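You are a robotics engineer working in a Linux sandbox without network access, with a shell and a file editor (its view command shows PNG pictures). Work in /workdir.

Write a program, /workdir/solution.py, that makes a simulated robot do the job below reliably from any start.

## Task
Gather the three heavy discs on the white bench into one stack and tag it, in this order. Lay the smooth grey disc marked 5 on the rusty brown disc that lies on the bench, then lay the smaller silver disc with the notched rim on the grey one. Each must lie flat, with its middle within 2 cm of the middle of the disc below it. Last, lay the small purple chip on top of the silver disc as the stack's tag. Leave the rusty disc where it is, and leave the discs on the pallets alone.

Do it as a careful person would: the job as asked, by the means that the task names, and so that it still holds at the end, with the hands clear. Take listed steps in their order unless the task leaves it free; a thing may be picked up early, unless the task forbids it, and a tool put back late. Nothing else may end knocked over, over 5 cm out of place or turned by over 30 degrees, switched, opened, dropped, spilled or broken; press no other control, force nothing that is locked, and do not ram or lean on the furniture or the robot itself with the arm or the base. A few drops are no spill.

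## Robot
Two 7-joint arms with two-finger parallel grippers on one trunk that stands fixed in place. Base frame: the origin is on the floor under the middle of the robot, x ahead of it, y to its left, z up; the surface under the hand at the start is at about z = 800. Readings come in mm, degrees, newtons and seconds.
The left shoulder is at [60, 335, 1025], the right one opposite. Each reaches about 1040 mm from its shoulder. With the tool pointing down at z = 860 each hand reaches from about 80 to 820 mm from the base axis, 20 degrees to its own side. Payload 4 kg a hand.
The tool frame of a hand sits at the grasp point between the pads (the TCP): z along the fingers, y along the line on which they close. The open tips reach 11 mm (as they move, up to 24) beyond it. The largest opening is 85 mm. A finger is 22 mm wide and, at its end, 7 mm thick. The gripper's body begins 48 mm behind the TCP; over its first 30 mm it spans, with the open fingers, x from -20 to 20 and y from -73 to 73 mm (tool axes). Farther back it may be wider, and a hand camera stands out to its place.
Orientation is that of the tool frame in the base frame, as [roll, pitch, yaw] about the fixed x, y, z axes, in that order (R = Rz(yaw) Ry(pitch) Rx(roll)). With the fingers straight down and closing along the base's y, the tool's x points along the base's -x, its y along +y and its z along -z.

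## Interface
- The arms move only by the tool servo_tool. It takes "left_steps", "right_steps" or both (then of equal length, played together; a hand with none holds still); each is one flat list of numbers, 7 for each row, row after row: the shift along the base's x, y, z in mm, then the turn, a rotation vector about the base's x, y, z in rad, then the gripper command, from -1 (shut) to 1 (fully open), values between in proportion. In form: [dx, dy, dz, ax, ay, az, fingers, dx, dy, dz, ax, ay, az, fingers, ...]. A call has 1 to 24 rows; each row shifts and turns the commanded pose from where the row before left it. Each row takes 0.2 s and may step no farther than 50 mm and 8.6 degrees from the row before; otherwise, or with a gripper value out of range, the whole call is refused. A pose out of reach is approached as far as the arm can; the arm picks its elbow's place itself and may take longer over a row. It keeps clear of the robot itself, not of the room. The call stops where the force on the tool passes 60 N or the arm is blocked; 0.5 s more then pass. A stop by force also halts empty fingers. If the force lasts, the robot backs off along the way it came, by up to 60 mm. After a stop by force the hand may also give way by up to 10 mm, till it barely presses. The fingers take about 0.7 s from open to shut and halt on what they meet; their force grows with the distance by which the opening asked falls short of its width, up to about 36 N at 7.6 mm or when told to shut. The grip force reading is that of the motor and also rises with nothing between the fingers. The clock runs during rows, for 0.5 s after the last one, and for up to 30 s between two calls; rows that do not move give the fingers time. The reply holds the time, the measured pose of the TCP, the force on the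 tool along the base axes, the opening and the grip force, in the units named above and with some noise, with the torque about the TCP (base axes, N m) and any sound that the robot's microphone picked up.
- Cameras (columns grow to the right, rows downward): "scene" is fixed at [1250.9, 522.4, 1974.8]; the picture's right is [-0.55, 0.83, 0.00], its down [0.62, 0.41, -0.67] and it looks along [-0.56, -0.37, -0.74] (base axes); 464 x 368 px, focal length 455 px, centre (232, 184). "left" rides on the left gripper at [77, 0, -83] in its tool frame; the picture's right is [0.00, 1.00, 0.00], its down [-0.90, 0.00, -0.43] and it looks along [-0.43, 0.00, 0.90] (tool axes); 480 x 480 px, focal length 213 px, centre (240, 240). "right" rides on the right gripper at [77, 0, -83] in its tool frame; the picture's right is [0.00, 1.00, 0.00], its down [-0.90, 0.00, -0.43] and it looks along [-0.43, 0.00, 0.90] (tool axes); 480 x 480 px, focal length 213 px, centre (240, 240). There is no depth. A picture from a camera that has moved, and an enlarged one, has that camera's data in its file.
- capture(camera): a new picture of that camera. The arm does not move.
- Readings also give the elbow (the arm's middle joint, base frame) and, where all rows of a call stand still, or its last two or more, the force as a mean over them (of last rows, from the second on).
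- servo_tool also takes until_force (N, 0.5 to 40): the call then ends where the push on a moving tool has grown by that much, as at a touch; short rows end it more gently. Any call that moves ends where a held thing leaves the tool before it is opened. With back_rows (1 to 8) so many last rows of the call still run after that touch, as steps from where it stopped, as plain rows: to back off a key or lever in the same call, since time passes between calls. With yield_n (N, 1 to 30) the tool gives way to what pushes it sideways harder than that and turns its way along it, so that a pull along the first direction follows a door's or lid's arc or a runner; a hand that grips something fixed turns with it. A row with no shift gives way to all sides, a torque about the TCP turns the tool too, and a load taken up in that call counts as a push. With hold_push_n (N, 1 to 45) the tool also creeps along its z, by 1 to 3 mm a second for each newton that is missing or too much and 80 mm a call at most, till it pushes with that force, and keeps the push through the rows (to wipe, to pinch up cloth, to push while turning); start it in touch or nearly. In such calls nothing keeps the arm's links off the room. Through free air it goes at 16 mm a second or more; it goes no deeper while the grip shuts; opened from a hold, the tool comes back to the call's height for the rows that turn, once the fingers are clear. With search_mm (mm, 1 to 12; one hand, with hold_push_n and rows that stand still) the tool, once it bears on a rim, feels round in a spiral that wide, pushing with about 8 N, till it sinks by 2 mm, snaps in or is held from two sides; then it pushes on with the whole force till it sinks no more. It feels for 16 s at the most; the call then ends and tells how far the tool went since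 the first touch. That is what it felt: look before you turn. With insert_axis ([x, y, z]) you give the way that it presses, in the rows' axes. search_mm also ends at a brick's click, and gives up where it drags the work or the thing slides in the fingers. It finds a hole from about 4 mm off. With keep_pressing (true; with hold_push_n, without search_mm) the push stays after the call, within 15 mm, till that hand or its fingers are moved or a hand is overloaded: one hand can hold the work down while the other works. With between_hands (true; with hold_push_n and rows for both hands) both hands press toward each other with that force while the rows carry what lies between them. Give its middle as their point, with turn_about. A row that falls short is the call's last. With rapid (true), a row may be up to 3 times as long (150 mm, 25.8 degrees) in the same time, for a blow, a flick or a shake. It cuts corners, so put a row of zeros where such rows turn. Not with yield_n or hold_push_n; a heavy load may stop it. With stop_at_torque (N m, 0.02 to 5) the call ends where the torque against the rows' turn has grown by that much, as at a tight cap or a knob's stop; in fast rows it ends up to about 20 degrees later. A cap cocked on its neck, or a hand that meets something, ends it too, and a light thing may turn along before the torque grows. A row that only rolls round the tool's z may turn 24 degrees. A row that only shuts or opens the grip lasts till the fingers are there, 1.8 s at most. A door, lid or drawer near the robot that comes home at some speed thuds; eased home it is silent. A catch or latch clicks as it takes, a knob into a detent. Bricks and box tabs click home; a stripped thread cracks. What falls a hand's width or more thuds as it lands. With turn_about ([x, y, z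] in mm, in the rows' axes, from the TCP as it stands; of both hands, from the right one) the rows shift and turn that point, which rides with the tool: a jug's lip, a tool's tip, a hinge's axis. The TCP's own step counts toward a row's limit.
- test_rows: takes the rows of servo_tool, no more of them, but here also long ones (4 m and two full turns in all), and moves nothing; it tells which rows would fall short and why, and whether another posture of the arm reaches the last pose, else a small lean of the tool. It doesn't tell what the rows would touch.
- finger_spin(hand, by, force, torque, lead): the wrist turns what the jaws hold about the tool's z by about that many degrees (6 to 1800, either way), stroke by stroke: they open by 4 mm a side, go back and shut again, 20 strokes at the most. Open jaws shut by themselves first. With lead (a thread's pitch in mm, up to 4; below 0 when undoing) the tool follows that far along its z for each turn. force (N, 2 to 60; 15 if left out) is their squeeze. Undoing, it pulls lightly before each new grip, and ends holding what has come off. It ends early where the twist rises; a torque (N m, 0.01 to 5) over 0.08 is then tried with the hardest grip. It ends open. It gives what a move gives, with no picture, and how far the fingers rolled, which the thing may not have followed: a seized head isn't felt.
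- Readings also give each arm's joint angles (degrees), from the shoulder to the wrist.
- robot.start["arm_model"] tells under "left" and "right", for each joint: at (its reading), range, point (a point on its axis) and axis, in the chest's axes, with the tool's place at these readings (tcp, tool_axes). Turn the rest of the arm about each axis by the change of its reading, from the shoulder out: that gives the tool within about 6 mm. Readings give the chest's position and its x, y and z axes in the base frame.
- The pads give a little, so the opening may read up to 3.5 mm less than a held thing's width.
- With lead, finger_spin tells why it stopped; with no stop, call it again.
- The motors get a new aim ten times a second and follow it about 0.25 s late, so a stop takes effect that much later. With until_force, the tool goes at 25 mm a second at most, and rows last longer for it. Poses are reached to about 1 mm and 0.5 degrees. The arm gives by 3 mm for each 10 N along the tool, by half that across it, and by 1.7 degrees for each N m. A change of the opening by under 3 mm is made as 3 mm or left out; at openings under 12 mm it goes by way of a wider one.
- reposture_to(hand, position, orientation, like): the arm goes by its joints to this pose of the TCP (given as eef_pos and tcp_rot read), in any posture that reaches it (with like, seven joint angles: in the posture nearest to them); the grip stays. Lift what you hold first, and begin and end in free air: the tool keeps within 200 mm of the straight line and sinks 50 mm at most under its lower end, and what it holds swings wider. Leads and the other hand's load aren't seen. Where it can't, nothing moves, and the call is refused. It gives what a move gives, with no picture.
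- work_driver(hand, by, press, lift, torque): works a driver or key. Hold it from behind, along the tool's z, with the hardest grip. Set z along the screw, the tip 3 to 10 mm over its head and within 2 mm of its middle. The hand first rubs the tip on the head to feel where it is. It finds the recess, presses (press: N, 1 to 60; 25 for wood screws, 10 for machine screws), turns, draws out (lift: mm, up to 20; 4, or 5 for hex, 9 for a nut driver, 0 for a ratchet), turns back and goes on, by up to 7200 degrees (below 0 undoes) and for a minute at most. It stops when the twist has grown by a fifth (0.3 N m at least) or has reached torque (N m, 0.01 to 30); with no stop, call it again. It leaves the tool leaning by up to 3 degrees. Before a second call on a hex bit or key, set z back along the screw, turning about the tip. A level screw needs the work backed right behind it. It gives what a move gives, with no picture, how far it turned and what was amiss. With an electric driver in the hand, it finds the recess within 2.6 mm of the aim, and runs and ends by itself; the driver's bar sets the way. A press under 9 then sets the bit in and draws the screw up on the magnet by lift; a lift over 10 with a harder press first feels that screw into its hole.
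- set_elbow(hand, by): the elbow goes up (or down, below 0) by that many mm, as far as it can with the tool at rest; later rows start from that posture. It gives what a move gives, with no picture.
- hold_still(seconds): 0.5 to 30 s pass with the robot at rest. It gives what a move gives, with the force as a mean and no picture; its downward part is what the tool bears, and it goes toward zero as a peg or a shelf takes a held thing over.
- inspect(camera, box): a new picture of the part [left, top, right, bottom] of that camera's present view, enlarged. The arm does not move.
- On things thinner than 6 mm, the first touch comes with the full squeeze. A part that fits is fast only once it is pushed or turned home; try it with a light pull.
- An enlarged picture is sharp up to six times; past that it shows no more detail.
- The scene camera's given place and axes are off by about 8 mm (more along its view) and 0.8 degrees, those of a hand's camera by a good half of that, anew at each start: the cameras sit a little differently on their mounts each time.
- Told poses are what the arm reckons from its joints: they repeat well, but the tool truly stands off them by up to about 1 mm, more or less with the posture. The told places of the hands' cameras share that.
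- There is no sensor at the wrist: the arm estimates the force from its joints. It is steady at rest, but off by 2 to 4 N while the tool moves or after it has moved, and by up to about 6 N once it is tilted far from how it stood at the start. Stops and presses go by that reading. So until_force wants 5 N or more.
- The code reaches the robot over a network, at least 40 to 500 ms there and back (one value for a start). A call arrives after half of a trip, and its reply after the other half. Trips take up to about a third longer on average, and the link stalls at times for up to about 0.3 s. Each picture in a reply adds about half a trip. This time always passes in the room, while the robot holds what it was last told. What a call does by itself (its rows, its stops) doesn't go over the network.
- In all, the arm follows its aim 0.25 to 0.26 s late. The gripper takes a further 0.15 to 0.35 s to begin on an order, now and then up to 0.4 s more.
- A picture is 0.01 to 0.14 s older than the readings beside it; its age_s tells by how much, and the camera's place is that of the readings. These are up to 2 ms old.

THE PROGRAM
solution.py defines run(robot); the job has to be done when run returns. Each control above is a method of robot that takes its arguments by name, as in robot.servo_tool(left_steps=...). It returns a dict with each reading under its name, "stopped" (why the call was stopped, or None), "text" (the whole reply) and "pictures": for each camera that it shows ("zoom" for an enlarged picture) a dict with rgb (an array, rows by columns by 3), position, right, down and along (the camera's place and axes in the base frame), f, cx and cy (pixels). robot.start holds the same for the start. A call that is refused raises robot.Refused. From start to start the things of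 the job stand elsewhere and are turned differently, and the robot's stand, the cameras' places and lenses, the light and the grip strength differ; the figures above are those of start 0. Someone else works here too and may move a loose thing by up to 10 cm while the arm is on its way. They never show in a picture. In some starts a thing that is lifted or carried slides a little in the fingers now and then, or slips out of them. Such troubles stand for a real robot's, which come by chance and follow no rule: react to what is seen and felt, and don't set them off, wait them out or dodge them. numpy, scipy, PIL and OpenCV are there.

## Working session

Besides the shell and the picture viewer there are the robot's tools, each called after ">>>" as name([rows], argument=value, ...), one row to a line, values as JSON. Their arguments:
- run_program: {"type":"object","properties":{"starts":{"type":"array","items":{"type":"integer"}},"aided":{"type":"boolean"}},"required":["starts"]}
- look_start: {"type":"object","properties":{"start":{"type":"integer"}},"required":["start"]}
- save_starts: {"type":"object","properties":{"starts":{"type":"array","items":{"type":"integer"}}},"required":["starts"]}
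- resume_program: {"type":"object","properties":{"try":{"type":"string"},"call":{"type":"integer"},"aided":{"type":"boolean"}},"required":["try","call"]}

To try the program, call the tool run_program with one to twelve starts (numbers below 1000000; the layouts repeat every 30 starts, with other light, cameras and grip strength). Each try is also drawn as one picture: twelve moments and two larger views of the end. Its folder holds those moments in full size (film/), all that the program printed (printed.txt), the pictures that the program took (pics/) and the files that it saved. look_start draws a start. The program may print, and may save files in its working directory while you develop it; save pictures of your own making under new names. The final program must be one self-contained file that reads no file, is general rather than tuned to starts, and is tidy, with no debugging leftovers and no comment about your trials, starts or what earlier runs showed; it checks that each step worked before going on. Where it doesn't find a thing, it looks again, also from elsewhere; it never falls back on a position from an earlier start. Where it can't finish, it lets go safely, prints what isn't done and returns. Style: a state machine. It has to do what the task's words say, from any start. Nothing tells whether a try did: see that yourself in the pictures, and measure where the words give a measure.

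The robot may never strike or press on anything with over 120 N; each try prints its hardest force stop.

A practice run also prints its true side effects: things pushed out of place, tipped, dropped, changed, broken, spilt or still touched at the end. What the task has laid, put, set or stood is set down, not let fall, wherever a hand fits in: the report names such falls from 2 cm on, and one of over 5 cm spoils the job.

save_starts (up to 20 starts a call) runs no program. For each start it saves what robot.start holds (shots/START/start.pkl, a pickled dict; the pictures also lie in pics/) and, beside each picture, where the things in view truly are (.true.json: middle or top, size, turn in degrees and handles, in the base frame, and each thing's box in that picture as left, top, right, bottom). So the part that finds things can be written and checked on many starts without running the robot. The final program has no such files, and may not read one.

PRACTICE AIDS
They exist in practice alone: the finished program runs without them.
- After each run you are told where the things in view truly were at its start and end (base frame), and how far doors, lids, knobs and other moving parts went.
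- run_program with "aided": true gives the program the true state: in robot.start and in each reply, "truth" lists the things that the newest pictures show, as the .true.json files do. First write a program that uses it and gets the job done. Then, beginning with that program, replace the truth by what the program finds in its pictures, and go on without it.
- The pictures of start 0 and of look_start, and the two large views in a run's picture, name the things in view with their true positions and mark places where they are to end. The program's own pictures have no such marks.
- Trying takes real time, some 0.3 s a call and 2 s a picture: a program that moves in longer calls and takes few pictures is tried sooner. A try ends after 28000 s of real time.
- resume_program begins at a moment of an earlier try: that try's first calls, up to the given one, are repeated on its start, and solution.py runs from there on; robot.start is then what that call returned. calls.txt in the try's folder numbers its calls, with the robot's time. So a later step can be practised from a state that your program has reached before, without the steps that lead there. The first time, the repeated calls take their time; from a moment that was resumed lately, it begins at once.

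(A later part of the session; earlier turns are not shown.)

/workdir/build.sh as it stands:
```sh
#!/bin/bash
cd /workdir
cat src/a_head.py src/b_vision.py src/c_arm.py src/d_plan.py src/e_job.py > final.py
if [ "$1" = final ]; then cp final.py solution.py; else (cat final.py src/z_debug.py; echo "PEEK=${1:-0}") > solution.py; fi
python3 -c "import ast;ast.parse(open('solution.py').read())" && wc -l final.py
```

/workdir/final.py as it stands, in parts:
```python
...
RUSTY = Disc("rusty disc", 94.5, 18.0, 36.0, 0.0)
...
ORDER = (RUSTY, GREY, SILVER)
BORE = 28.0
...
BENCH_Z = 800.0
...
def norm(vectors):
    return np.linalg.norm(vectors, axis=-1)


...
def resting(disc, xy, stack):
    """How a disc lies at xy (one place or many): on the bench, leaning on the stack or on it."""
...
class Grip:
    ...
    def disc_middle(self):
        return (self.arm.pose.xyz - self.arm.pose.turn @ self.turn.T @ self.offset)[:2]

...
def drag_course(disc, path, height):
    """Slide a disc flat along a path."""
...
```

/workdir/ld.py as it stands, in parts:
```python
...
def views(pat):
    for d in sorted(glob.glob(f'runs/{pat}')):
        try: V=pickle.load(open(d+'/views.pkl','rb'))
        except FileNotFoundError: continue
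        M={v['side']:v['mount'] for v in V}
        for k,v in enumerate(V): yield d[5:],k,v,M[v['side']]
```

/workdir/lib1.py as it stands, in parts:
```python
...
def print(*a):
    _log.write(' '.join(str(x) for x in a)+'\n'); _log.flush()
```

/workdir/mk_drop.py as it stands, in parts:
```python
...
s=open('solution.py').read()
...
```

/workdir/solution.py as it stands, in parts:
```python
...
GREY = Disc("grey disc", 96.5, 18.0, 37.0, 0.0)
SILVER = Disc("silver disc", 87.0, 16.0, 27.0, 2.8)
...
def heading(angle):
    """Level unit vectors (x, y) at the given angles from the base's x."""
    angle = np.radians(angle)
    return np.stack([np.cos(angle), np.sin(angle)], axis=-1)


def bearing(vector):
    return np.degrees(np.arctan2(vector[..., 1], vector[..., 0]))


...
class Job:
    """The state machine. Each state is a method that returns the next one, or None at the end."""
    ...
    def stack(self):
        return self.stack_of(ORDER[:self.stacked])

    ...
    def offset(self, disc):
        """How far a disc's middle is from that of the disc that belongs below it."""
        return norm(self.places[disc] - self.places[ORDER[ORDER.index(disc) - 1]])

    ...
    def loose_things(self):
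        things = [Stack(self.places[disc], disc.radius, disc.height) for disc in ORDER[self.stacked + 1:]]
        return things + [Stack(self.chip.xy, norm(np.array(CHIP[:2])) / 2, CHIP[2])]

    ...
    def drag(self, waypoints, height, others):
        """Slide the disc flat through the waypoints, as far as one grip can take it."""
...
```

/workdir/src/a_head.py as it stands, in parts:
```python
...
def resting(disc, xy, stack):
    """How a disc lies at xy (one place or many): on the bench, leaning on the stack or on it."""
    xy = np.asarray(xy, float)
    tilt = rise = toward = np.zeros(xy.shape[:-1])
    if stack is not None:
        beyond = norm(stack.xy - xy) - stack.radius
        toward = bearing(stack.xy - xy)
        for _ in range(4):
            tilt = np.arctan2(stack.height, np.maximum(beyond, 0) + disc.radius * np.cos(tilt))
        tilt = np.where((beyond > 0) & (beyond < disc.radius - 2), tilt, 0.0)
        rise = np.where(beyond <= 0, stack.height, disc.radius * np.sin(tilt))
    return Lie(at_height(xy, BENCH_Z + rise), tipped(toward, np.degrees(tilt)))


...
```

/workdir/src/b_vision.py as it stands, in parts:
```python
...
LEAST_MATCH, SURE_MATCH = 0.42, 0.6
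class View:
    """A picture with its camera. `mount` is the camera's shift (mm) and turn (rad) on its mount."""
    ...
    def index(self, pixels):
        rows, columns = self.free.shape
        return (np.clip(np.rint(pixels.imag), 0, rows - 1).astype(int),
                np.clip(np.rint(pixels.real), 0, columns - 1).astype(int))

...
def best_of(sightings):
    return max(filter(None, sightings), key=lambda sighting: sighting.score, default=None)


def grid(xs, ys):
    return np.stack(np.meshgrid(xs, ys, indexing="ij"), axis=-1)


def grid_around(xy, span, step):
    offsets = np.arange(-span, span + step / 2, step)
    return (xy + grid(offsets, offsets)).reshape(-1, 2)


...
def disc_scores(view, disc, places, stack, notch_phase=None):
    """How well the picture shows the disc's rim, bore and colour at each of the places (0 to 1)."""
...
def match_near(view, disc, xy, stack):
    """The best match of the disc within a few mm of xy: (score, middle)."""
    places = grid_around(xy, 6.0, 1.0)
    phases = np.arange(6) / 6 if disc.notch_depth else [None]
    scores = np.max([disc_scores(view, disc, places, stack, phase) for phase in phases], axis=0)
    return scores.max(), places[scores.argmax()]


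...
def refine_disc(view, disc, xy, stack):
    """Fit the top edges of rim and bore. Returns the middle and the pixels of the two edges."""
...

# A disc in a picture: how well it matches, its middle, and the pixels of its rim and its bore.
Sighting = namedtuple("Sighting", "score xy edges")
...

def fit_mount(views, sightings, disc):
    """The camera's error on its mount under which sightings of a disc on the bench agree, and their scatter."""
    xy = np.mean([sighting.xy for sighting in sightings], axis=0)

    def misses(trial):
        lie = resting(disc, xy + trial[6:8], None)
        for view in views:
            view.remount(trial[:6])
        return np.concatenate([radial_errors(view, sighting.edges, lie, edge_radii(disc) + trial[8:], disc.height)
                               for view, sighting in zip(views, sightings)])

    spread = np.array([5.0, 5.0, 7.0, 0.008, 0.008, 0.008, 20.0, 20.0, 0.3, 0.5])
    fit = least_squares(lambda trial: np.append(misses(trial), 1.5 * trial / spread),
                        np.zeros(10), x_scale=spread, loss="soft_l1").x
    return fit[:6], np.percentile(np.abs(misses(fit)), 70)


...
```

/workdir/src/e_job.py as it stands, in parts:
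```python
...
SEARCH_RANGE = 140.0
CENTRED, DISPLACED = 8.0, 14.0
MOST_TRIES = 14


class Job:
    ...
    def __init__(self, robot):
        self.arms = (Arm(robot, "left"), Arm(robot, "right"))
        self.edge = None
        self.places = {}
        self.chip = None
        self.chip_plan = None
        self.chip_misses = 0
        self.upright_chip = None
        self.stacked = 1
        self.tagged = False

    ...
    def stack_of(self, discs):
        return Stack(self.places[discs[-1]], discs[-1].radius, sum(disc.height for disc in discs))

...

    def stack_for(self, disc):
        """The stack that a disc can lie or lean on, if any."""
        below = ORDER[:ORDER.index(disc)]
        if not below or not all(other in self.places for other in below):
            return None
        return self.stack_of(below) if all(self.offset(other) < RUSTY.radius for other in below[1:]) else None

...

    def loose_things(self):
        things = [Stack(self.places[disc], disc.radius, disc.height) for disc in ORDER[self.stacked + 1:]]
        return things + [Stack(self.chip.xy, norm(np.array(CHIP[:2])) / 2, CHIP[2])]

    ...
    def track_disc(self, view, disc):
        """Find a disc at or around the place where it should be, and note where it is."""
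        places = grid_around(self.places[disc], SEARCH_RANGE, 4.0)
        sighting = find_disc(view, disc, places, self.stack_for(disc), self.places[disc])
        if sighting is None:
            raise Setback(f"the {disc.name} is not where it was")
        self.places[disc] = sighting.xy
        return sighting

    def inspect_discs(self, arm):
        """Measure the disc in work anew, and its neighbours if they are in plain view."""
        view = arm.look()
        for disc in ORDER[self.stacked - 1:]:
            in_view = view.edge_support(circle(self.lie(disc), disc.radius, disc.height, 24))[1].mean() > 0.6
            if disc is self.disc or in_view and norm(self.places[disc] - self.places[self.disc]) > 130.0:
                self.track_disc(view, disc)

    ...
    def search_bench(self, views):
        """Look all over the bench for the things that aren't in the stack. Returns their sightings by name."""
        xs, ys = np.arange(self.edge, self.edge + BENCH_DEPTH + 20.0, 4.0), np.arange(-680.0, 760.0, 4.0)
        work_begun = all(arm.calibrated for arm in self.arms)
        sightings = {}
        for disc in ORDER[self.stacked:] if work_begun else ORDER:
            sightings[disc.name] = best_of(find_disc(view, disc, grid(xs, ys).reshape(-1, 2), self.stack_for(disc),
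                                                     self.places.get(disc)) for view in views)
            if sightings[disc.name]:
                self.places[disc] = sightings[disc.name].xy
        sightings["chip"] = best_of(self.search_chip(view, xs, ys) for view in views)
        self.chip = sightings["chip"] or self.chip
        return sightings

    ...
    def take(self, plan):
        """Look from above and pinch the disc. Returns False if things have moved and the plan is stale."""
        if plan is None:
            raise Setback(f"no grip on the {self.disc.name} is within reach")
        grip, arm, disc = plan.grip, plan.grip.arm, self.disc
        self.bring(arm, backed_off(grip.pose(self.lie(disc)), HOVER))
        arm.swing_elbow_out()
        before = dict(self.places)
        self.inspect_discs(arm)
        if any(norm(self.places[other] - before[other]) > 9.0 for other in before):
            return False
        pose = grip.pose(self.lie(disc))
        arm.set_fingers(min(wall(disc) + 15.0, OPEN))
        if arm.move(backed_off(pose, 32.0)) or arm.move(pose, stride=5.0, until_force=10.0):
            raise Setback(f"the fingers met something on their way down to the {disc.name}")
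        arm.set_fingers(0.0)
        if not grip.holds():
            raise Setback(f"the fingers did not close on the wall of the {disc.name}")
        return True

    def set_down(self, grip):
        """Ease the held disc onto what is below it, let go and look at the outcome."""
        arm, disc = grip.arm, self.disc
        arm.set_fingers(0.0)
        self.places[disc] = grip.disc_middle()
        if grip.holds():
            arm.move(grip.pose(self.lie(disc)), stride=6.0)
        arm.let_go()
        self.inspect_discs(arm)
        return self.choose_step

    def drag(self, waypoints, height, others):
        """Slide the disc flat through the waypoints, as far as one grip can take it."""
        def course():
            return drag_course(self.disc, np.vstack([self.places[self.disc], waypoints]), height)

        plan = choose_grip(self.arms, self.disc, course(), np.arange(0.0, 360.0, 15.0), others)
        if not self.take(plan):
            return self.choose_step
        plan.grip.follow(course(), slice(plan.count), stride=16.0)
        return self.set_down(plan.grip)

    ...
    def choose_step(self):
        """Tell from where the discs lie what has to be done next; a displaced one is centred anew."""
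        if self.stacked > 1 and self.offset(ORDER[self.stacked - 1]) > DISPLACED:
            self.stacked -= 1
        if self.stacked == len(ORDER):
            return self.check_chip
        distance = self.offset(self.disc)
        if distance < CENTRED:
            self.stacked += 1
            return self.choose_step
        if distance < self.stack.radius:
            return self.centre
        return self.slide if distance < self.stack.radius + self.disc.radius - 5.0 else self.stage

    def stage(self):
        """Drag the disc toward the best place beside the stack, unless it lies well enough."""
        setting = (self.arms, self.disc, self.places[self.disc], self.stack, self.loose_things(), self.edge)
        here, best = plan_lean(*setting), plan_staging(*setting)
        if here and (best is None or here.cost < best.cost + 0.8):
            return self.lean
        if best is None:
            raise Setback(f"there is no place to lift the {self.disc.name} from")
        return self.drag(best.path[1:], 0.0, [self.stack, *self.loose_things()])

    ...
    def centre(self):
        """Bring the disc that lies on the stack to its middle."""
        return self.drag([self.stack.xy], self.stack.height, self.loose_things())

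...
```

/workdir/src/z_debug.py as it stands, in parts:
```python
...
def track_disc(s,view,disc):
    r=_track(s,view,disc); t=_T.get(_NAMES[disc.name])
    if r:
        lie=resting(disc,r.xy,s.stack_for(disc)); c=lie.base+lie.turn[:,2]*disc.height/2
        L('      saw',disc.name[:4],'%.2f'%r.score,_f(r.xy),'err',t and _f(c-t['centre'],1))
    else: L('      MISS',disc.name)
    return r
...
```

>>> resume_program(try="024_start70", call=260, aided=true)

```text
start 70: the program ran to its end; ended at 1415 s after 456 calls; force stops 0; side effects: none; picture: runs/026_start70/film.png
truly, at the start (base frame, mm): steel disc middle [518.0, -189.0, 809.0], turned -129.0 degrees; rusty disc middle [559.0, 125.0, 809.0], turned 36.0 degrees; turned disc middle [538.0, -507.0, 808.0], turned 175.0 degrees; plastic chip middle [640.0, 432.0, 801.0], turned -80.0 degrees
truly, at the end (base frame, mm): steel disc middle [563.0, 123.0, 828.0], turned -131.0 degrees; rusty disc middle [559.0, 125.0, 809.0], turned 36.0 degrees; turned disc middle [575.0, 124.0, 845.0], turned 166.0 degrees; plastic chip middle [581.0, 156.0, 854.0], turned 174.0 degrees; bore plug middle [530.0, 640.0, 857.0], turned -90.0 degrees; oiling brush middle [520.0, 798.0, 909.0], turned -90.0 degrees; lot card middle [480.0, -730.0, 800.0], its own corners [[439.0, -669.0, 800.0], [445.0, -795.0, 800.0], [521.0, -791.0, 800.0], [515.0, -665.0, 801.0]], 100% lying open; brush pot middle [520.0, 770.0, 855.0], turned -90.0 degrees; magnet knob middle [691.0, 701.0, 833.0], turned to -55.0 degrees (shut -55.0, open 55.0); ink pad middle [600.0, -740.0, 808.0], turned 0.0 degrees; demagnetiser switch middle [710.0, -711.0, 839.0], turned to 8.0 degrees (shut 8.0, open -8.0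); hand magnet middle [730.0, 700.0, 868.0], turned -90.0 degrees
truly, parts that move: magnet knob turns from -55 (shut) to 55 (open) degrees: -55 at the start, -55 to -55 on the way, -55 at the end; demagnetiser switch turns from 8 (shut) to -8 (open) degrees: 8 at the start, 8 to 8 on the way, 8 at the end
DROP 90 45 gap 40.0 -> [644.0, 227.0, 801.0] r 129 tilt 180 view 3
DROP 92 10 gap 38.9 -> [650.0, 229.0, 801.0] r 134 tilt 180 view 6
DROP 97 100 gap 49.9 -> [556.0, 263.0, 801.0] r 141 tilt 0 view 9
DROP 88 90 gap 40.0 -> [557.0, 265.0, 801.0] r 142 tilt 180 view 12
DROP 93 135 gap 49.9 -> [629.0, 250.0, 801.0] r 141 tilt 0 view 15
DROP 99 30 gap 49.9 -> [546.0, 230.0, 820.0] r 109 tilt 90 view 18
Setback: the chip is not where it was.
Setback: the chip is not where it was.
DROP 89 170 gap 49.9 -> [583.0, 209.0, 854.0] r 87 tilt 180 view 41
Setback: the fingers did not come down beside the chip.
DROP 95 60 gap 36.8 -> [592.0, 241.0, 801.0] r 120 tilt 0 view 57
DROP 91 80 gap 0.0 -> [563.0, 307.0, 801.0] r 184 tilt 180 view 60
DROP 102 120 gap 40.0 -> [542.0, 226.0, 820.0] r 106 tilt 107 view 63
Setback: the chip is not where it was.
Setback: the chip is not where it was.
DROP 94 150 gap 49.9 -> [640.0, 265.0, 801.0] r 159 tilt 0 view 74
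DROP 88 20 gap 40.0 -> [536.0, 238.0, 801.0] r 119 tilt 0 view 77
DROP 96 80 gap 49.9 -> [593.0, 278.0, 801.0] r 157 tilt 180 view 80
DROP 90 110 gap 40.0 -> [583.0, 283.0, 801.0] r 161 tilt 0 view 83
DROP 100 165 gap 40.0 -> [623.0, 259.0, 801.0] r 147 tilt 180 view 86
DROP 92 70 gap 40.0 -> [629.0, 275.0, 801.0] r 164 tilt 0 view 89
The discs are stacked and tagged.
```

```bash
cd /workdir; python3 - <<'E'
import re
L=open('runs/026_start70/log.txt').read().split('\n'); last=None; show=0
for l in L:
    if l.startswith('    look'):
        k=l[l.index('| ste'):].replace(' t0','') if '| ste' in l else ''
        if k!=last: print(l.split('q')[0],k); last=k
    elif l.startswith('TOPPLE'): print(l[:20]); show=1
    elif 'upright' in l or '!!' in l: print(l[:150])
    elif re.match('[A-Z]',l): show=0
    elif show: print(l[:100])
E
```

```text
    look 0 left 491,300,1150  | ste 563,123,828 | rus 559,125,809 | tur 574,124,845 | pla 588,244,801
    look 3 left 490,300,1150  | ste 563,123,828 | rus 559,125,809 | tur 574,124,845 | pla 644,227,801 t180
    look 6 left 490,301,1149  | ste 563,123,828 | rus 559,125,809 | tur 574,124,845 | pla 650,229,801 t180
    look 9 left 490,300,1150  | ste 563,123,828 | rus 559,125,809 | tur 574,124,845 | pla 556,263,801
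    look 12 left 490,300,1151  | ste 563,123,828 | rus 559,125,809 | tur 574,124,845 | pla 557,265,801 t180
    look 15 left 489,300,1150  | ste 563,123,828 | rus 559,125,809 | tur 574,124,845 | pla 629,250,801
    look 18 left 489,301,1149  | ste 563,123,828 | rus 559,125,809 | tur 574,124,845 | pla 546,230,820 t90
  !! Setback('the chip is not where it was')
  !! Setback('the chip is not where it was')
      upright [534. 235.] {'name': 'plastic chip', 'centre': [546.0, 230.0, 820.0], 'size': [50.0, 40.0, 3.0], 'yaw': -4.0, 'tilt': 90, 'foot_top_z': 
TOPPLE_CHIP 3 t842 r
      l t856 p 481.3,221.4,830.0 e 0.7,-0.5,-0.7 er 0.0,0.0,0.2 F 2,-0,3 T 0.0,0.4,-0.1 g 0.0/22 q -
      l t858 p 572.6,245.2,830.4 e -0.2,0.5,-0.3 er -0.1,0.2,0.1 F 0,-2,-0 T 0.4,0.2,-0.2 g 0.0/22 q
    look 38 left 490,300,1150  | ste 563,123,828 | rus 559,125,809 | tur 574,124,845 | pla 617,256,801 t180
    look 41 left 489,301,1150  | ste 563,123,828 | rus 559,125,809 | tur 574,124,845 | pla 583,209,854 t180
  !! Setback('the fingers did not come down beside the chip')
    look 48 left 490,300,1149  | ste 563,123,828 | rus 559,125,809 | tur 574,124,845 | pla 586,225,819 t108
      upright [588. 227.] {'name': 'plastic chip', 'centre': [586.0, 225.0, 819.0], 'size': [50.0, 40.0, 3.0], 'yaw': -3.0, 'tilt': 108, 'foot_top_z':
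TOPPLE_CHIP 3 t969 r
      l t983 p 537.4,247.9,829.7 e 0.8,-0.4,-1.0 er -0.0,0.2,-0.1 F 0,0,0 T 0.1,0.1,0.0 g 0.0/28 q -
      l t985 p 629.2,226.0,831.5 e 0.4,0.5,0.8 er -0.1,-0.3,-0.1 F 0,-1,3 T 0.1,0.1,-0.0 g 0.0/28 q 
    look 54 left 490,301,1150  | ste 563,123,828 | rus 559,125,809 | tur 575,124,845 | pla 596,243,801
    look 57 left 489,300,1150  | ste 563,123,828 | rus 559,125,809 | tur 575,124,845 | pla 592,241,801
    look 60 left 489,300,1150  | ste 563,123,828 | rus 559,125,809 | tur 575,124,845 | pla 563,307,801 t180
    look 63 left 490,301,1150  | ste 563,123,828 | rus 559,125,809 | tur 575,124,845 | pla 542,226,820 t107
  !! Setback('the chip is not where it was')
  !! Setback('the chip is not where it was')
      upright [540. 225.] {'name': 'plastic chip', 'centre': [542.0, 226.0, 820.0], 'size': [50.0, 40.0, 3.0], 'yaw': 19.0, 'tilt': 107, 'foot_top_z':
TOPPLE_CHIP 3 t1133 
      l t1146 p 484.5,224.3,829.8 e 0.6,-0.1,-0.9 er -0.0,-0.0,0.1 F 1,0,1 T 0.0,0.2,-0.1 g 0.0/29 q
      l t1148 p 577.2,244.5,831.0 e 0.4,0.2,0.3 er 0.0,-0.1,-0.3 F -2,-0,2 T -0.0,-0.2,-0.1 g 0.0/30
    look 71 left 490,300,1150  | ste 563,123,828 | rus 559,125,809 | tur 575,124,845 | pla 612,234,801 t180
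    look 74 left 490,300,1150  | ste 563,123,828 | rus 559,125,809 | tur 575,124,845 | pla 640,265,801
    look 77 left 489,301,1150  | ste 563,123,828 | rus 559,125,809 | tur 575,124,845 | pla 536,238,801
    look 80 left 490,300,1150  | ste 563,123,828 | rus 559,125,809 | tur 575,124,845 | pla 593,278,801 t180
    look 83 left 490,300,1150  | ste 563,123,828 | rus 559,125,809 | tur 575,124,845 | pla 583,283,801
    look 86 left 490,301,1150  | ste 563,123,828 | rus 559,125,809 | tur 575,124,845 | pla 623,259,801 t180
    look 89 left 490,300,1149  | ste 563,123,828 | rus 559,125,809 | tur 575,124,845 | pla 629,275,801
    look 92 left 581,156,970  | ste 563,123,828 | rus 559,125,809 | tur 575,124,845 | pla 581,156,854
```

```bash
cd /workdir; ./build.sh 0; cat >> solution.py <<'E'
_slide=Job.slide; _done=[]
def slide(s):
    if s.stacked==2 and not _done:
        _done.append(1); s.stacked=1
        u=heading(bearing(s.places[GREY]-s.places[SILVER]))
        s.drag([s.stack.xy+18*u],18.,s.loose_things()); s.stacked=2
        print('displaced',s.offset(GREY)); return s.choose_step
    return _slide(s)
Job.slide=slide
E
```

```text
1101 final.py
```

>>> run_program(starts=[348,349], aided=true)

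```text
start 348: the program ran to its end; ended at 329 s after 184 calls; force stops 0; side effects: none; picture: runs/027_start348/film.png
truly, at the start (base frame, mm): steel disc middle [635.0, -171.0, 809.0], turned -19.0 degrees; rusty disc middle [613.0, 96.0, 809.0], turned -146.0 degrees; turned disc middle [604.0, -499.0, 808.0], turned 71.0 degrees; plastic chip middle [730.0, 379.0, 801.0], turned -93.0 degrees
truly, at the end (base frame, mm): steel disc middle [610.0, 95.0, 828.0], turned -24.0 degrees; rusty disc middle [614.0, 97.0, 809.0], turned -146.0 degrees; turned disc middle [614.0, 95.0, 845.0], turned 66.0 degrees; plastic chip middle [627.0, 130.0, 854.0], turned -93.0 degrees; bore plug middle [530.0, 640.0, 857.0], turned -90.0 degrees; lot card middle [480.0, -730.0, 800.0], its own corners [[439.0, -669.0, 800.0], [445.0, -795.0, 800.0], [521.0, -792.0, 800.0], [514.0, -665.0, 801.0]], 100% lying open; ink pad middle [600.0, -740.0, 808.0], turned 0.0 degrees; demagnetiser switch middle [709.0, -711.0, 839.0], turned to 8.0 degrees (shut 8.0, open -8.0)
truly, parts that move: magnet knob turns from -55 (shut) to 55 (open) degrees: -55 at the start, -55 to -55 on the way, -55 at the end; demagnetiser switch turns from 8 (shut) to -8 (open) degrees: 8 at the start, 8 to 8 on the way, 8 at the end
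displaced 17.9836119388368
The discs are stacked and tagged.

start 349: the program ran to its end; ended at 714 s after 359 calls; force stops 0; side effects: none; picture: runs/027_start349/film.png
truly, at the start (base frame, mm): steel disc middle [631.0, -90.0, 809.0], turned 94.0 degrees; rusty disc middle [608.0, 162.0, 809.0], turned 44.0 degrees; turned disc middle [474.0, -402.0, 808.0], turned -156.0 degrees; plastic chip middle [535.0, 421.0, 801.0], turned -147.0 degrees
truly, at the end (base frame, mm): steel disc middle [603.0, 156.0, 828.0], turned 88.0 degrees; rusty disc middle [608.0, 162.0, 809.0], turned 44.0 degrees; turned disc middle [478.0, 34.0, 808.0], turned -154.0 degrees; plastic chip middle [535.0, 421.0, 801.0], turned -147.0 degrees; lot card middle [430.0, -680.0, 800.0], its own corners [[389.0, -619.0, 800.0], [395.0, -745.0, 800.0], [471.0, -742.0, 800.0], [464.0, -615.0, 801.0]], 100% lying open; demagnetiser switch middle [659.0, -661.0, 839.0], turned to 8.0 degrees (shut 8.0, open -8.0); ink pad middle [550.0, -690.0, 808.0], turned 0.0 degrees
truly, parts that move: magnet knob turns from -55 (shut) to 55 (open) degrees: -55 at the start, -55 to -55 on the way, -55 at the end; demagnetiser switch turns from 8 (shut) to -8 (open) degrees: 8 at the start, 8 to 8 on the way, 8 at the end
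displaced 25.862631103625773
Setback: the silver disc is not where it was.
Setback: the silver disc is not where it was.
Setback: the silver disc is not where it was.
Setback: the silver disc is not where it was.
Setback: the silver disc is not where it was.
Setback: the silver disc is not where it was.
Setback: the silver disc is not where it was.
Setback: the silver disc is not where it was.
Setback: the silver disc is not where it was.
Setback: the silver disc is not where it was.
Setback: the silver disc is not where it was.
Setback: the silver disc is not where it was.
Setback: the silver disc is not where it was.
Not done: laying the silver disc on the stack, tagging the stack with the chip.
```

```bash
cd /workdir; python3 sm.py 027 | cut -c1-260
```

```text
027_start348 t 324 grip 38 err [(1.8, 'silv'), (1.9, 'silv')] score [(0.74, 'silv'), (0.78, 'silv')]
     surv stag1(r) stag1 lean(r) slid(r) stag2(r) stag2 lean(r)(l) cent(l) cent(l) slid(r) slid(r) pick lay_ fini reco
027_start349 t 708 grip 35 err [(147.2, 'silv'), (147.9, 'silv')] score [(0.45, 'silv'), (0.46, 'silv')]
     surv stag1(l) stag1 lean(l) slid(l) stag2(r) stag2 lean(l)(l) cent(l) slid(l) cent(l) !!'the silver disc is not where it was') reco surv slid(l) cent(l) !!'the silver disc is not where it was') reco surv slid(l) cent(l) !!'the silver disc is not where it 
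```

```bash
cd /workdir; awk '/^LEAN 2/{p=1} p' runs/027_start349/log.txt | head -75 | tail -62 | cut -c1-170 | sed 's/ q [^ ]*//; s/| pla.*//'
```

```text
    look 21 left 510,65,948 | ste 607,159,828 t0 | rus 608,162,809 t0 | tur 491,46,829 t14 
      saw grey 0.85 606,158 err -0.8,-1.5,-1.0
      saw silv 0.85 491,47 err -1.5,0.0,-0.6
    plan left side 45 lean 0 20 -0.3
    look 22 left 649,201,930 | ste 607,159,828 t0 | rus 608,162,809 t0 | tur 491,46,829 t14 
      saw grey 0.83 606,159 err -1.1,-0.5,-1.0
      l t201 p 648.8,200.5,867.4 e 0.4,-0.5,0.1 er 0.1,0.1,-0.2 F -2,0,1 T -0.2,-0.2,-0.0 g 85.3/0 
      l t204 p 647.3,201.5,835.3 e -1.1,0.5,-0.0 er -0.4,0.1,0.3 F -2,0,1 T -0.2,-0.2,0.2 g 85.3/0 
      l t206 p 649.4,202.8,836.6 e 2.1,1.3,1.3 er 0.0,-0.1,0.9 F 1,2,2 T -0.2,-0.1,0.6 g 71.2/34 
      l t210 p 654.7,202.3,836.3 e -9.8,-14.8,1.0 er -0.6,0.7,-1.5 F -14,-9,6 T -0.9,0.4,-0.2 g 71.2/35 
      l t211 p 667.9,223.1,836.1 e -4.2,-6.6,0.8 er -0.6,0.5,-0.9 F -7,-4,2 T -0.4,-0.5,0.5 g 71.2/35 
      l t212 p 667.9,223.1,836.0 e -4.2,-6.6,0.7 er -0.6,0.4,-0.9 F -4,-1,4 T -1.0,0.5,-0.2 g 71.2/34 
      l t214 p 667.6,223.1,835.9 e 0.5,-0.5,0.6 er -0.5,0.4,-0.8 F 6,4,2 T -1.0,0.3,0.1 g 71.2/34 
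      l t216 p 667.5,223.1,836.0 e 0.4,-0.5,0.7 er -0.4,0.3,-0.8 F -3,1,-0 T -0.3,-0.3,0.1 g 84.8/0 
    look 23 left 666,221,930 | ste 624,181,828 t0 | rus 608,162,809 t0 | tur 491,49,818 t7 
      saw grey 0.92 623,180 err -1.3,-0.6,-1.0
CENTRE 1 t219 rust 607,160 grey 623,180 silv 491,47
    plan left side 45 lean 0 20 0.4
    look 24 left 665,223,930 | ste 624,181,828 t0 | rus 608,162,809 t0 | tur 491,49,818 t7 
      saw grey 0.94 623,180 err -1.3,-0.7,-1.0
      l t223 p 665.0,223.0,867.4 e -0.2,0.1,0.1 er -0.0,0.0,0.2 F -1,2,0 T -0.3,-0.0,0.1 g 84.8/0 
      l t225 p 664.5,223.2,835.9 e -0.7,0.3,0.6 er -0.1,0.1,0.2 F -2,-0,1 T -0.2,-0.1,-0.1 g 84.8/0 
      l t227 p 666.7,224.4,836.3 e 2.2,1.2,0.4 er -0.3,-0.3,0.6 F 2,1,0 T 0.1,-0.7,0.6 g 71.2/34 
      l t232 p 653.0,210.4,836.1 e 5.5,10.2,0.8 er 0.4,0.2,-0.0 F 8,15,2 T -0.3,-0.1,0.3 g 71.2/35 
      l t233 p 646.7,199.9,836.0 e 2.8,7.6,0.7 er 0.6,0.3,-0.4 F 4,11,0 T -0.2,0.0,-0.3 g 71.2/35 
      l t234 p 646.2,198.5,836.0 e 2.3,6.2,0.7 er 0.5,0.2,-0.5 F 5,12,2 T -0.7,0.5,-0.8 g 71.2/35 
      l t235 p 646.1,198.3,836.0 e 0.3,-0.7,0.7 er 0.3,0.1,-0.6 F 2,2,-0 T 0.1,-0.6,0.0 g 71.2/35 
      l t238 p 646.1,198.3,836.0 e 0.3,-0.7,0.7 er 0.2,0.2,-0.6 F -1,1,-0 T -0.2,-0.1,-0.3 g 85.3/0 
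    look 25 left 646,196,931 | ste 603,156,828 t0 | rus 608,162,809 t0 | tur 478,34,808 t0 
      saw grey 0.88 602,156 err -1.3,-0.0,-1.0
SLIDE 2 t240 rust 607,160 grey 602,156 silv 491,47
    plan left side -136 lean 0 21 0.2
    look 26 left 432,-10,920 | ste 603,156,828 t0 | rus 608,162,809 t0 | tur 478,34,808 t0 
      saw grey 0.87 602,155 err -1.2,-1.4,-1.0
      saw silv 0.46 589,132 err 110.9,97.8,36.0
CENTRE 2 t244 rust 607,160 grey 602,155 silv 589,132
    plan left side 60 lean 0 20 -0.2
    look 27 left 616,180,951 | ste 603,156,828 t0 | rus 608,162,809 t0 | tur 478,34,808 t0 
  !! Setback('the silver disc is not where it was')
RECOVER 2 t247 rust 607,160 grey 602,155 silv 589,132
SURVEY 2 t247 rust 607,160 grey 602,155 silv 589,132
    look 28 left 490,300,1151 | ste 603,156,828 t0 | rus 608,162,809 t0 | tur 478,34,808 t0 
    look 29 right 490,-300,1150 | ste 603,156,828 t0 | rus 608,162,809 t0 | tur 478,34,808 t0 
      chip ('0.82', '535,420', 800.0, np.float64(33.0), ('0,-1', 0))
      chip None
      bench 372.0 silv 0.57 594,137 chip 0.82 535,420
    look 30 left 520,88,1150 | ste 603,156,828 t0 | rus 608,162,809 t0 | tur 478,34,808 t0 
    look 31 right 520,-89,1150 | ste 603,156,828 t0 | rus 608,162,809 t0 | tur 478,34,808 t0 
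      chip ('0.82', '535,420', 800.0, np.float64(33.0), ('0,-1', 0))
      chip None
      chip ('0.82', '536,419', 800.0, np.float64(33.0), ('1,-2', 0))
      chip None
      bench 372.0 silv 0.61 476,38 chip 0.82 536,419
CALIBRATE 2 t268 rust 607,160 grey 602,155 silv 476,38
SLIDE 2 t268 rust 607,160 grey 602,155 silv 476,38
    plan left side -137 lean 0 21 0.1
    look 32 left 418,-17,921 | ste 603,156,828 t0 | rus 608,162,809 t0 | tur 478,34,808 t0 
      saw grey 0.84 602,155 err -1.1,-1.2,-1.0
      saw silv 0.45 588,132 err 109.7,97.5,36.0
CENTRE 2 t282 rust 607,160 grey 602,155 silv 588,132
    plan left side 60 lean 0 20 -0.2
    look 33 left 616,180,951 | ste 603,156,828 t0 | rus 608,162,809 t0 | tur 478,34,808 t0 
```

```bash
cd /workdir; python3 - <<'E'
p='src/b_vision.py'; s=open(p).read()
old=s[s.index('# A disc in a picture'):s.index('def fit_mount')]
new='''def rival_score(view, disc, xy, stack):
    """How well the picture is explained by the other bright disc in the place of this one."""
    if disc is not RUSTY and resting(disc, xy, stack).base[2] == BENCH_Z:
        return match_near(view, SILVER if disc is GREY else GREY, xy, None)[0]
    if disc is SILVER and norm(xy - stack.xy) < disc.radius - BORE:
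        return match_near(view, GREY, stack.xy, stack._replace(height=RUSTY.height))[0]
    return 0.0


# A disc in a picture: how well it matches, its middle, what it rests on, and the pixels of its rim and bore.
Sighting = namedtuple("Sighting", "score xy support edges")


def find_disc(view, disc, places, supports, expected=None):
    """The best sighting of the disc among the places and supports, or None. The expected place is preferred."""
    matches = []
    for stack in supports:
        scores = disc_scores(view, disc, places, stack)
        peaks = [] if expected is None else [expected]
        for _ in range(4):
            peaks.append(places[scores.argmax()])
            scores[norm(places - peaks[-1]) < 20.0] = 0.0
        for peak in peaks:
            score, xy = match_near(view, disc, peak, stack)
            if score > LEAST_MATCH and score > rival_score(view, disc, xy, stack):
                bonus = 0.1 * (expected is not None and norm(xy - expected) < 15.0)
                matches.append(Sighting(score + bonus, xy, stack, None))
    best = best_of(matches)
    if best is None:
        return None
    xy, edges = refine_disc(view, disc, best.xy, best.support)
    return best._replace(xy=xy, edges=edges)


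'''
s=s.replace(old,new); open(p,'w').write(s)

p='src/e_job.py'; s=open(p).read()
s=s.replace('''        self.places = {}
''','''        self.places = {}
        self.supports = {}
''')
old=s[s.index("    def stack_for(self, disc):"):s.index("    def loose_things")]
new='''    def possible_supports(self, disc):
        """The stack and its lower parts, as far as the disc could lie or lean on them."""
        supports = []
        for count, below in enumerate(ORDER[:ORDER.index(disc)], start=1):
            if below not in self.places or supports and self.offset(below) > supports[-1].radius:
                break
            supports.append(self.stack_of(ORDER[:count]))
        return supports or [None]

    def lie(self, disc):
        return resting(disc, self.places[disc], self.supports[disc])

'''
s=s.replace(old,new)
s=s.replace("self.stack_for(disc), self.places[disc])","self.possible_supports(disc), self.places[disc])")
s=s.replace('''        self.places[disc] = sighting.xy
        return sighting''','''        self.places[disc], self.supports[disc] = sighting.xy, sighting.support
        return sighting''')
old=s[s.index("        work_begun = all("):s.index('''        sightings["chip"] = best_of(''')]
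new='''        places = grid(xs, ys).reshape(-1, 2)
        work_begun = all(arm.calibrated for arm in self.arms)
        sightings = {}
        for disc in ORDER[self.stacked:] if work_begun else ORDER:
            supports, expected = self.possible_supports(disc), self.places.get(disc)
            sighting = best_of(find_disc(view, disc, places, supports, expected) for view in views)
            if sighting:
                self.places[disc], self.supports[disc] = sighting.xy, sighting.support
            sightings[disc.name] = sighting
'''
s=s.replace(old,new)
s=s.replace('''        before = dict(self.places)
        self.inspect_discs(arm)
        if any(norm(self.places[other] - before[other]) > 9.0 for other in before):
''','''        before = {other: self.lie(other).base for other in ORDER}
        self.inspect_discs(arm)
        if any(norm(self.lie(other).base - before[other]) > 8.0 for other in ORDER):
''')
s=s.replace('''    def set_down(self, grip):
        """Ease the held disc onto what is below it, let go and look at the outcome."""''','''    def set_down(self, grip, support):
        """Ease the held disc onto the bench or its support, let go and look at the outcome."""''')
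s=s.replace("        self.places[disc] = grip.disc_middle()\n","        self.places[disc], self.supports[disc] = grip.disc_middle(), support\n")
s=s.replace('''    def drag(self, waypoints, height, others):
        """Slide the disc flat through the waypoints, as far as one grip can take it."""
        def course():
            return drag_course(self.disc, np.vstack([self.places[self.disc], waypoints]), height)
''','''    def drag(self, waypoints, support, others):
        """Slide the disc flat over the bench or its support, as far as one grip can take it."""
        def course():
            path = np.vstack([self.places[self.disc], waypoints])
            return drag_course(self.disc, path, support.height if support else 0.0)
''')
s=s.replace('''stride=16.0)
        return self.set_down(plan.grip)''','''stride=16.0)
        return self.set_down(plan.grip, support)''')
s=s.replace("return self.set_down(plan.grip)","return self.set_down(plan.grip, self.stack)")
s=s.replace("self.drag(best.path[1:], 0.0, [","self.drag(best.path[1:], None, [")
s=s.replace("self.drag([self.stack.xy], self.stack.height, self","self.drag([self.stack.xy], self.stack, self")
old=s[s.index("        distance = self.offset(self.disc)"):s.index("    def stage(self):")]
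new='''        distance, support = self.offset(self.disc), self.supports[self.disc]
        if self.lie(self.disc).base[2] == BENCH_Z or support.height < self.stack.height:
            return self.stage
        if distance < CENTRED:
            self.stacked += 1
            return self.choose_step
        return self.centre if distance < self.stack.radius else self.slide

'''
s=s.replace(old,new)
open(p,'w').write(s)
p='src/z_debug.py'; s=open(p).read()
s=s.replace("s.stack_for(disc)","r.support"); open(p,'w').write(s)
E
grep -n "stack_for" src/*.py; ./build.sh 0
cat > ev.py <<'E'
import pickle,glob,sys
from multiprocessing import Pool
exec(open('final.py').read())
class Rb: start=pickle.load(open('shots/0/start.pkl','rb'))
N={RUSTY:'rusty disc',GREY:'steel disc',SILVER:'turned disc'}
def one(d):
    out=[]
    for k,v in enumerate(pickle.load(open(d+'/views.pkl','rb'))):
        T=v['truth']
        if v['state'] not in('lean','slide','centre') or len(T)<3 or T[N[GREY]]['centre'][2]<826 or T[N[GREY]]['tilt']>1: continue
        if d.endswith('027_start349') and k>30: break
        j=Job(Rb); j.places={x:np.array(T[N[x]]['centre'][:2]) for x in ORDER}; view=View(v['pic'],v['mount'])
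        t=T[N[SILVER]]
        if norm(np.array(t['centre'][:2])-view.eye[:2])>190: continue
        sup=j.possible_supports(SILVER); pl=grid_around(j.places[SILVER],140,4.)
        r=find_disc(view,SILVER,pl,sup,j.places[SILVER]+2)
        each=[round(float(match_near(view,SILVER,j.places[SILVER],s)[0]),2) for s in sup]
        if r:
            lie=resting(SILVER,r.xy,r.support); e=lie.base+lie.turn[:,2]*8-t['centre']
            out.append((d[5:],k,t['centre'][2],t['tilt'],round(norm(e),1),round(r.score,2),each,round(rival_score(view,SILVER,r.xy,r.support),2)))
        else: out.append((d[5:],k,t['centre'][2],t['tilt'],99,0,each,0))
    return out
if __name__=='__main__':
    with Pool(2) as p: R=sum(p.map(one,sorted(glob.glob('runs/02[017]*'))),[])
    for name,f in (('flat',lambda r:r[2]<810),('lean',lambda r:810<=r[2]<840),('top',lambda r:r[2]>=840)):
        S=[r for r in R if f(r)]; print(name,len(S))
        for r in sorted(S,key=lambda r:-r[4])[:3]: print('  err',r)
        key={'flat':lambda r:r[6][0]-r[7],'lean':lambda r:r[6][1]-r[6][0],'top':lambda r:r[6][1]-max(r[7],r[6][0])}[name]
        for r in sorted(S,key=key)[:3]: print('  margin',r)
    print([r for r in R if r[0]=='027_start349'])
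E
python3 ev.py | sed 's/np.float64//g'
```

```text
1117 final.py
flat 21
  err ('021_start63', 20, 808.0, 0, (2.8), (0.72), [0.62, 0.62], (0.4))
  err ('020_start1', 22, 808.0, 0, (2.4), (0.83), [0.73, 0.73], (0.4))
  err ('020_start39', 20, 808.0, 0, (2.2), (0.89), [0.79, 0.79], (0.38))
  margin ('021_start63', 20, 808.0, 0, (2.8), (0.72), [0.62, 0.62], (0.4))
  margin ('027_start349', 20, 808.0, 0, (1.2), (0.8), [0.7, 0.7], (0.4))
  margin ('027_start349', 26, 808.0, 0, (1.2), (0.79), [0.69, 0.27], (0.39))
lean 42
  err ('020_start39', 21, 830.0, 15, (2.9), (0.81), [0.36, 0.71], 0.0)
  err ('020_start1', 24, 830.0, 15, (2.8), (0.91), [0.38, 0.81], 0.0)
  err ('021_start64', 24, 829.0, 15, (2.6), (0.82), [0.38, 0.72], 0.0)
  margin ('021_start60', 23, 830.0, 15, (1.4), (0.87), [0.48, 0.77], 0.0)
  margin ('021_start73', 22, 829.0, 14, (1.7), (0.91), [0.52, 0.81], 0.0)
  margin ('020_start1', 23, 830.0, 15, (2.5), (0.82), [0.42, 0.72], 0.0)
top 19
  err ('020_start35', 24, 845.0, 0, (3.4), (0.81), [0.28, 0.71], (0.52))
  err ('020_start1', 25, 845.0, 0, (3.2), (0.9), [0.24, 0.8], (0.44))
  err ('021_start63', 23, 845.0, 0, (3.0), (0.87), [0.34, 0.77], (0.6))
  margin ('020_start23', 25, 845.0, 0, (2.4), (0.89), [0.35, 0.79], (0.66))
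  margin ('021_start63', 23, 845.0, 0, (3.0), (0.87), [0.34, 0.77], (0.6))
  margin ('020_start35', 24, 845.0, 0, (3.4), (0.81), [0.28, 0.71], (0.52))
[('027_start349', 20, 808.0, 0, (1.2), (0.8), [0.7, 0.7], (0.4)), ('027_start349', 21, 829.0, 14, (1.9), (0.84), [0.4, 0.74], 0.0), ('027_start349', 26, 808.0, 0, (1.2), (0.79), [0.69, 0.27], (0.39))]
```

```bash
cd /workdir; python3 - <<'E'
p='src/b_vision.py'; s=open(p).read()
s=s.replace('''    """How well the picture is explained by the other bright disc in the place of this one."""''','''    """How well the picture is explained by the other of the two steel discs in the place of this one.

    The grey disc's edges show in part even under the silver one, so it must match clearly better there.
    """''')
s=s.replace("stack._replace(height=RUSTY.height))[0]","stack._replace(height=RUSTY.height))[0] - 0.15")
open(p,'w').write(s)
p='src/a_head.py'; s=open(p).read()
s=s.replace("beyond < disc.radius - 2)","beyond < disc.radius - 4.0)"); open(p,'w').write(s)
p='src/e_job.py'; s=open(p).read()
old=s[s.index("        distance, support = self.offset"):s.index("        if distance < CENTRED:")]
new='''        distance, support = self.offset(self.disc), self.supports[self.disc]
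        overlap = self.stack.radius + self.disc.radius - distance
        if overlap < LEAST_OVERLAP or support is None or support.height < self.stack.height:
            return self.stage
'''
s=s.replace(old,new).replace("CENTRED, DISPLACED = 8.0, 14.0\n","CENTRED, DISPLACED = 8.0, 14.0\nLEAST_OVERLAP = 8.0\n")
open(p,'w').write(s)
E
./build.sh 0; cat >> solution.py <<'E'
_slide=Job.slide; _done=[]
def slide(s):
    if s.stacked==2 and not _done:
        _done.append(1); s.stacked=1
        u=heading(bearing(s.places[GREY]-s.places[SILVER]))
        s.drag([s.stack.xy+24*u],s.stack,s.loose_things()); s.stacked=2
        print('displaced',s.offset(GREY)); return s.choose_step
    return _slide(s)
Job.slide=slide
E
```

```text
1122 final.py
```

>>> run_program(starts=[349,356,344], aided=true)

```text
start 349: the program ran to its end; ended at 361 s after 204 calls; force stops 0; side effects: none; picture: runs/028_start349/film.png
truly, at the start (base frame, mm): steel disc middle [631.0, -90.0, 809.0], turned 94.0 degrees; rusty disc middle [608.0, 162.0, 809.0], turned 44.0 degrees; turned disc middle [474.0, -402.0, 808.0], turned -156.0 degrees; plastic chip middle [535.0, 421.0, 801.0], turned -147.0 degrees
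truly, at the end (base frame, mm): steel disc middle [603.0, 157.0, 828.0], turned 91.0 degrees; rusty disc middle [609.0, 162.0, 809.0], turned 44.0 degrees; turned disc middle [603.0, 155.0, 845.0], turned -159.0 degrees; plastic chip middle [593.0, 190.0, 854.0], turned -147.0 degrees; lot card middle [430.0, -680.0, 800.0], its own corners [[389.0, -619.0, 800.0], [395.0, -745.0, 800.0], [471.0, -742.0, 800.0], [464.0, -615.0, 801.0]], 100% lying open; demagnetiser switch middle [659.0, -661.0, 839.0], turned to 8.0 degrees (shut 8.0, open -8.0); ink pad middle [550.0, -690.0, 808.0], turned 0.0 degrees
truly, parts that move: magnet knob turns from -55 (shut) to 55 (open) degrees: -55 at the start, -55 to -55 on the way, -55 at the end; demagnetiser switch turns from 8 (shut) to -8 (open) degrees: 8 at the start, 8 to 8 on the way, 8 at the end
displaced 34.557903639345774
The discs are stacked and tagged.

start 356: the program ran to its end; ended at 463 s after 251 calls; force stops 0; side effects: none; picture: runs/028_start356/film.png
truly, at the start (base frame, mm): steel disc middle [671.0, -146.0, 809.0], turned -36.0 degrees; rusty disc middle [533.0, 133.0, 809.0], turned -82.0 degrees; turned disc middle [586.0, -497.0, 808.0], turned -165.0 degrees; plastic chip middle [517.0, 357.0, 801.0], turned 133.0 degrees; demagnetiser switch middle [709.0, -661.0, 839.0], turned to 8.0 degrees (shut 8.0, open -8.0); lot card middle [480.0, -680.0, 800.0], its own corners [[439.0, -619.0, 800.0], [445.0, -745.0, 800.0], [521.0, -742.0, 800.0], [514.0, -615.0, 801.0]], 100% lying open; ink pad middle [600.0, -690.0, 808.0], turned 0.0 degrees
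truly, at the end (base frame, mm): steel disc middle [532.0, 124.0, 828.0], turned -33.0 degrees; rusty disc middle [533.0, 134.0, 809.0], turned -82.0 degrees; turned disc middle [536.0, 124.0, 845.0], turned -166.0 degrees; plastic chip middle [534.0, 160.0, 854.0], turned 132.0 degrees; bore plug middle [530.0, 690.0, 857.0], turned -90.0 degrees; lot card middle [480.0, -680.0, 800.0], its own corners [[439.0, -619.0, 800.0], [445.0, -745.0, 800.0], [521.0, -742.0, 800.0], [514.0, -615.0, 801.0]], 100% lying open; ink pad middle [600.0, -690.0, 808.0], turned 0.0 degrees; demagnetiser switch middle [709.0, -661.0, 839.0], turned to 8.0 degrees (shut 8.0, open -8.0); brush pot middle [520.0, 820.0, 855.0], turned -90.0 degrees
truly, parts that move: demagnetiser switch turns from 8 (shut) to -8 (open) degrees: 8 at the start, 8 to 8 on the way, 8 at the end
displaced 24.84026541460651
The discs are stacked and tagged.

start 344: the program ran to its end; ended at 377 s after 208 calls; force stops 0; side effects: none; picture: runs/028_start344/film.png
truly, at the start (base frame, mm): steel disc middle [462.0, -142.0, 809.0], turned -100.0 degrees; rusty disc middle [552.0, 115.0, 809.0], turned 33.0 degrees; turned disc middle [555.0, -480.0, 808.0], turned -81.0 degrees; plastic chip middle [591.0, 318.0, 801.0], turned -156.0 degrees
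truly, at the end (base frame, mm): steel disc middle [553.0, 111.0, 828.0], turned -94.0 degrees; rusty disc middle [552.0, 115.0, 809.0], turned 33.0 degrees; turned disc middle [553.0, 113.0, 845.0], turned -82.0 degrees; plastic chip middle [557.0, 147.0, 854.0], turned -156.0 degrees; lot card middle [430.0, -730.0, 800.0], its own corners [[389.0, -669.0, 800.0], [395.0, -795.0, 800.0], [471.0, -792.0, 800.0], [464.0, -665.0, 801.0]], 100% lying open; demagnetiser switch middle [659.0, -711.0, 839.0], turned to 8.0 degrees (shut 8.0, open -8.0); ink pad middle [550.0, -740.0, 808.0], turned 0.0 degrees
truly, parts that move: magnet knob turns from -55 (shut) to 55 (open) degrees: -55 at the start, -55 to -55 on the way, -55 at the end; demagnetiser switch turns from 8 (shut) to -8 (open) degrees: 8 at the start, 8 to 8 on the way, 8 at the end
displaced 31.08272765604096
The discs are stacked and tagged.
```

```bash
cd /workdir; python3 sm.py 028 | cut -c1-300
```

```text
028_start344 t 372 grip 36 err [(3.6, 'silv'), (3.8, 'grey')] score [(0.6, 'rust'), (0.71, 'rust')]
     surv stag1(l) stag1 lean(r) slid(r) stag2(r) stag2 lean(r)(l) cent(l) slid(r) stag2(l) stag2 lean(r) slid(r) pick lay_ fini reco
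028_start349 t 357 grip 35 err [(2.2, 'grey'), (2.3, 'rust')] score [(0.68, 'grey'), (0.71, 'silv')]
     surv stag1(l) stag1 lean(l) slid(l) stag2(r) stag2 lean(l)(l) cent(l) slid(l) stag2(l) stag2 lean(l) slid(l) pick lay_ fini reco
028_start356 t 458 grip 22 err [(2.7, 'grey'), (2.9, 'silv')] score [(0.71, 'rust'), (0.72, 'silv')]
     surv stag1(r) stag1 lean(r) stag1(l) stag1 lean(r) stag1 lean(r) slid(r) stag2(r) stag2 lean(r)(l) cent(l) slid(r) stag2(l) stag2 lean(r) slid(r) pick lay_ fini reco
```

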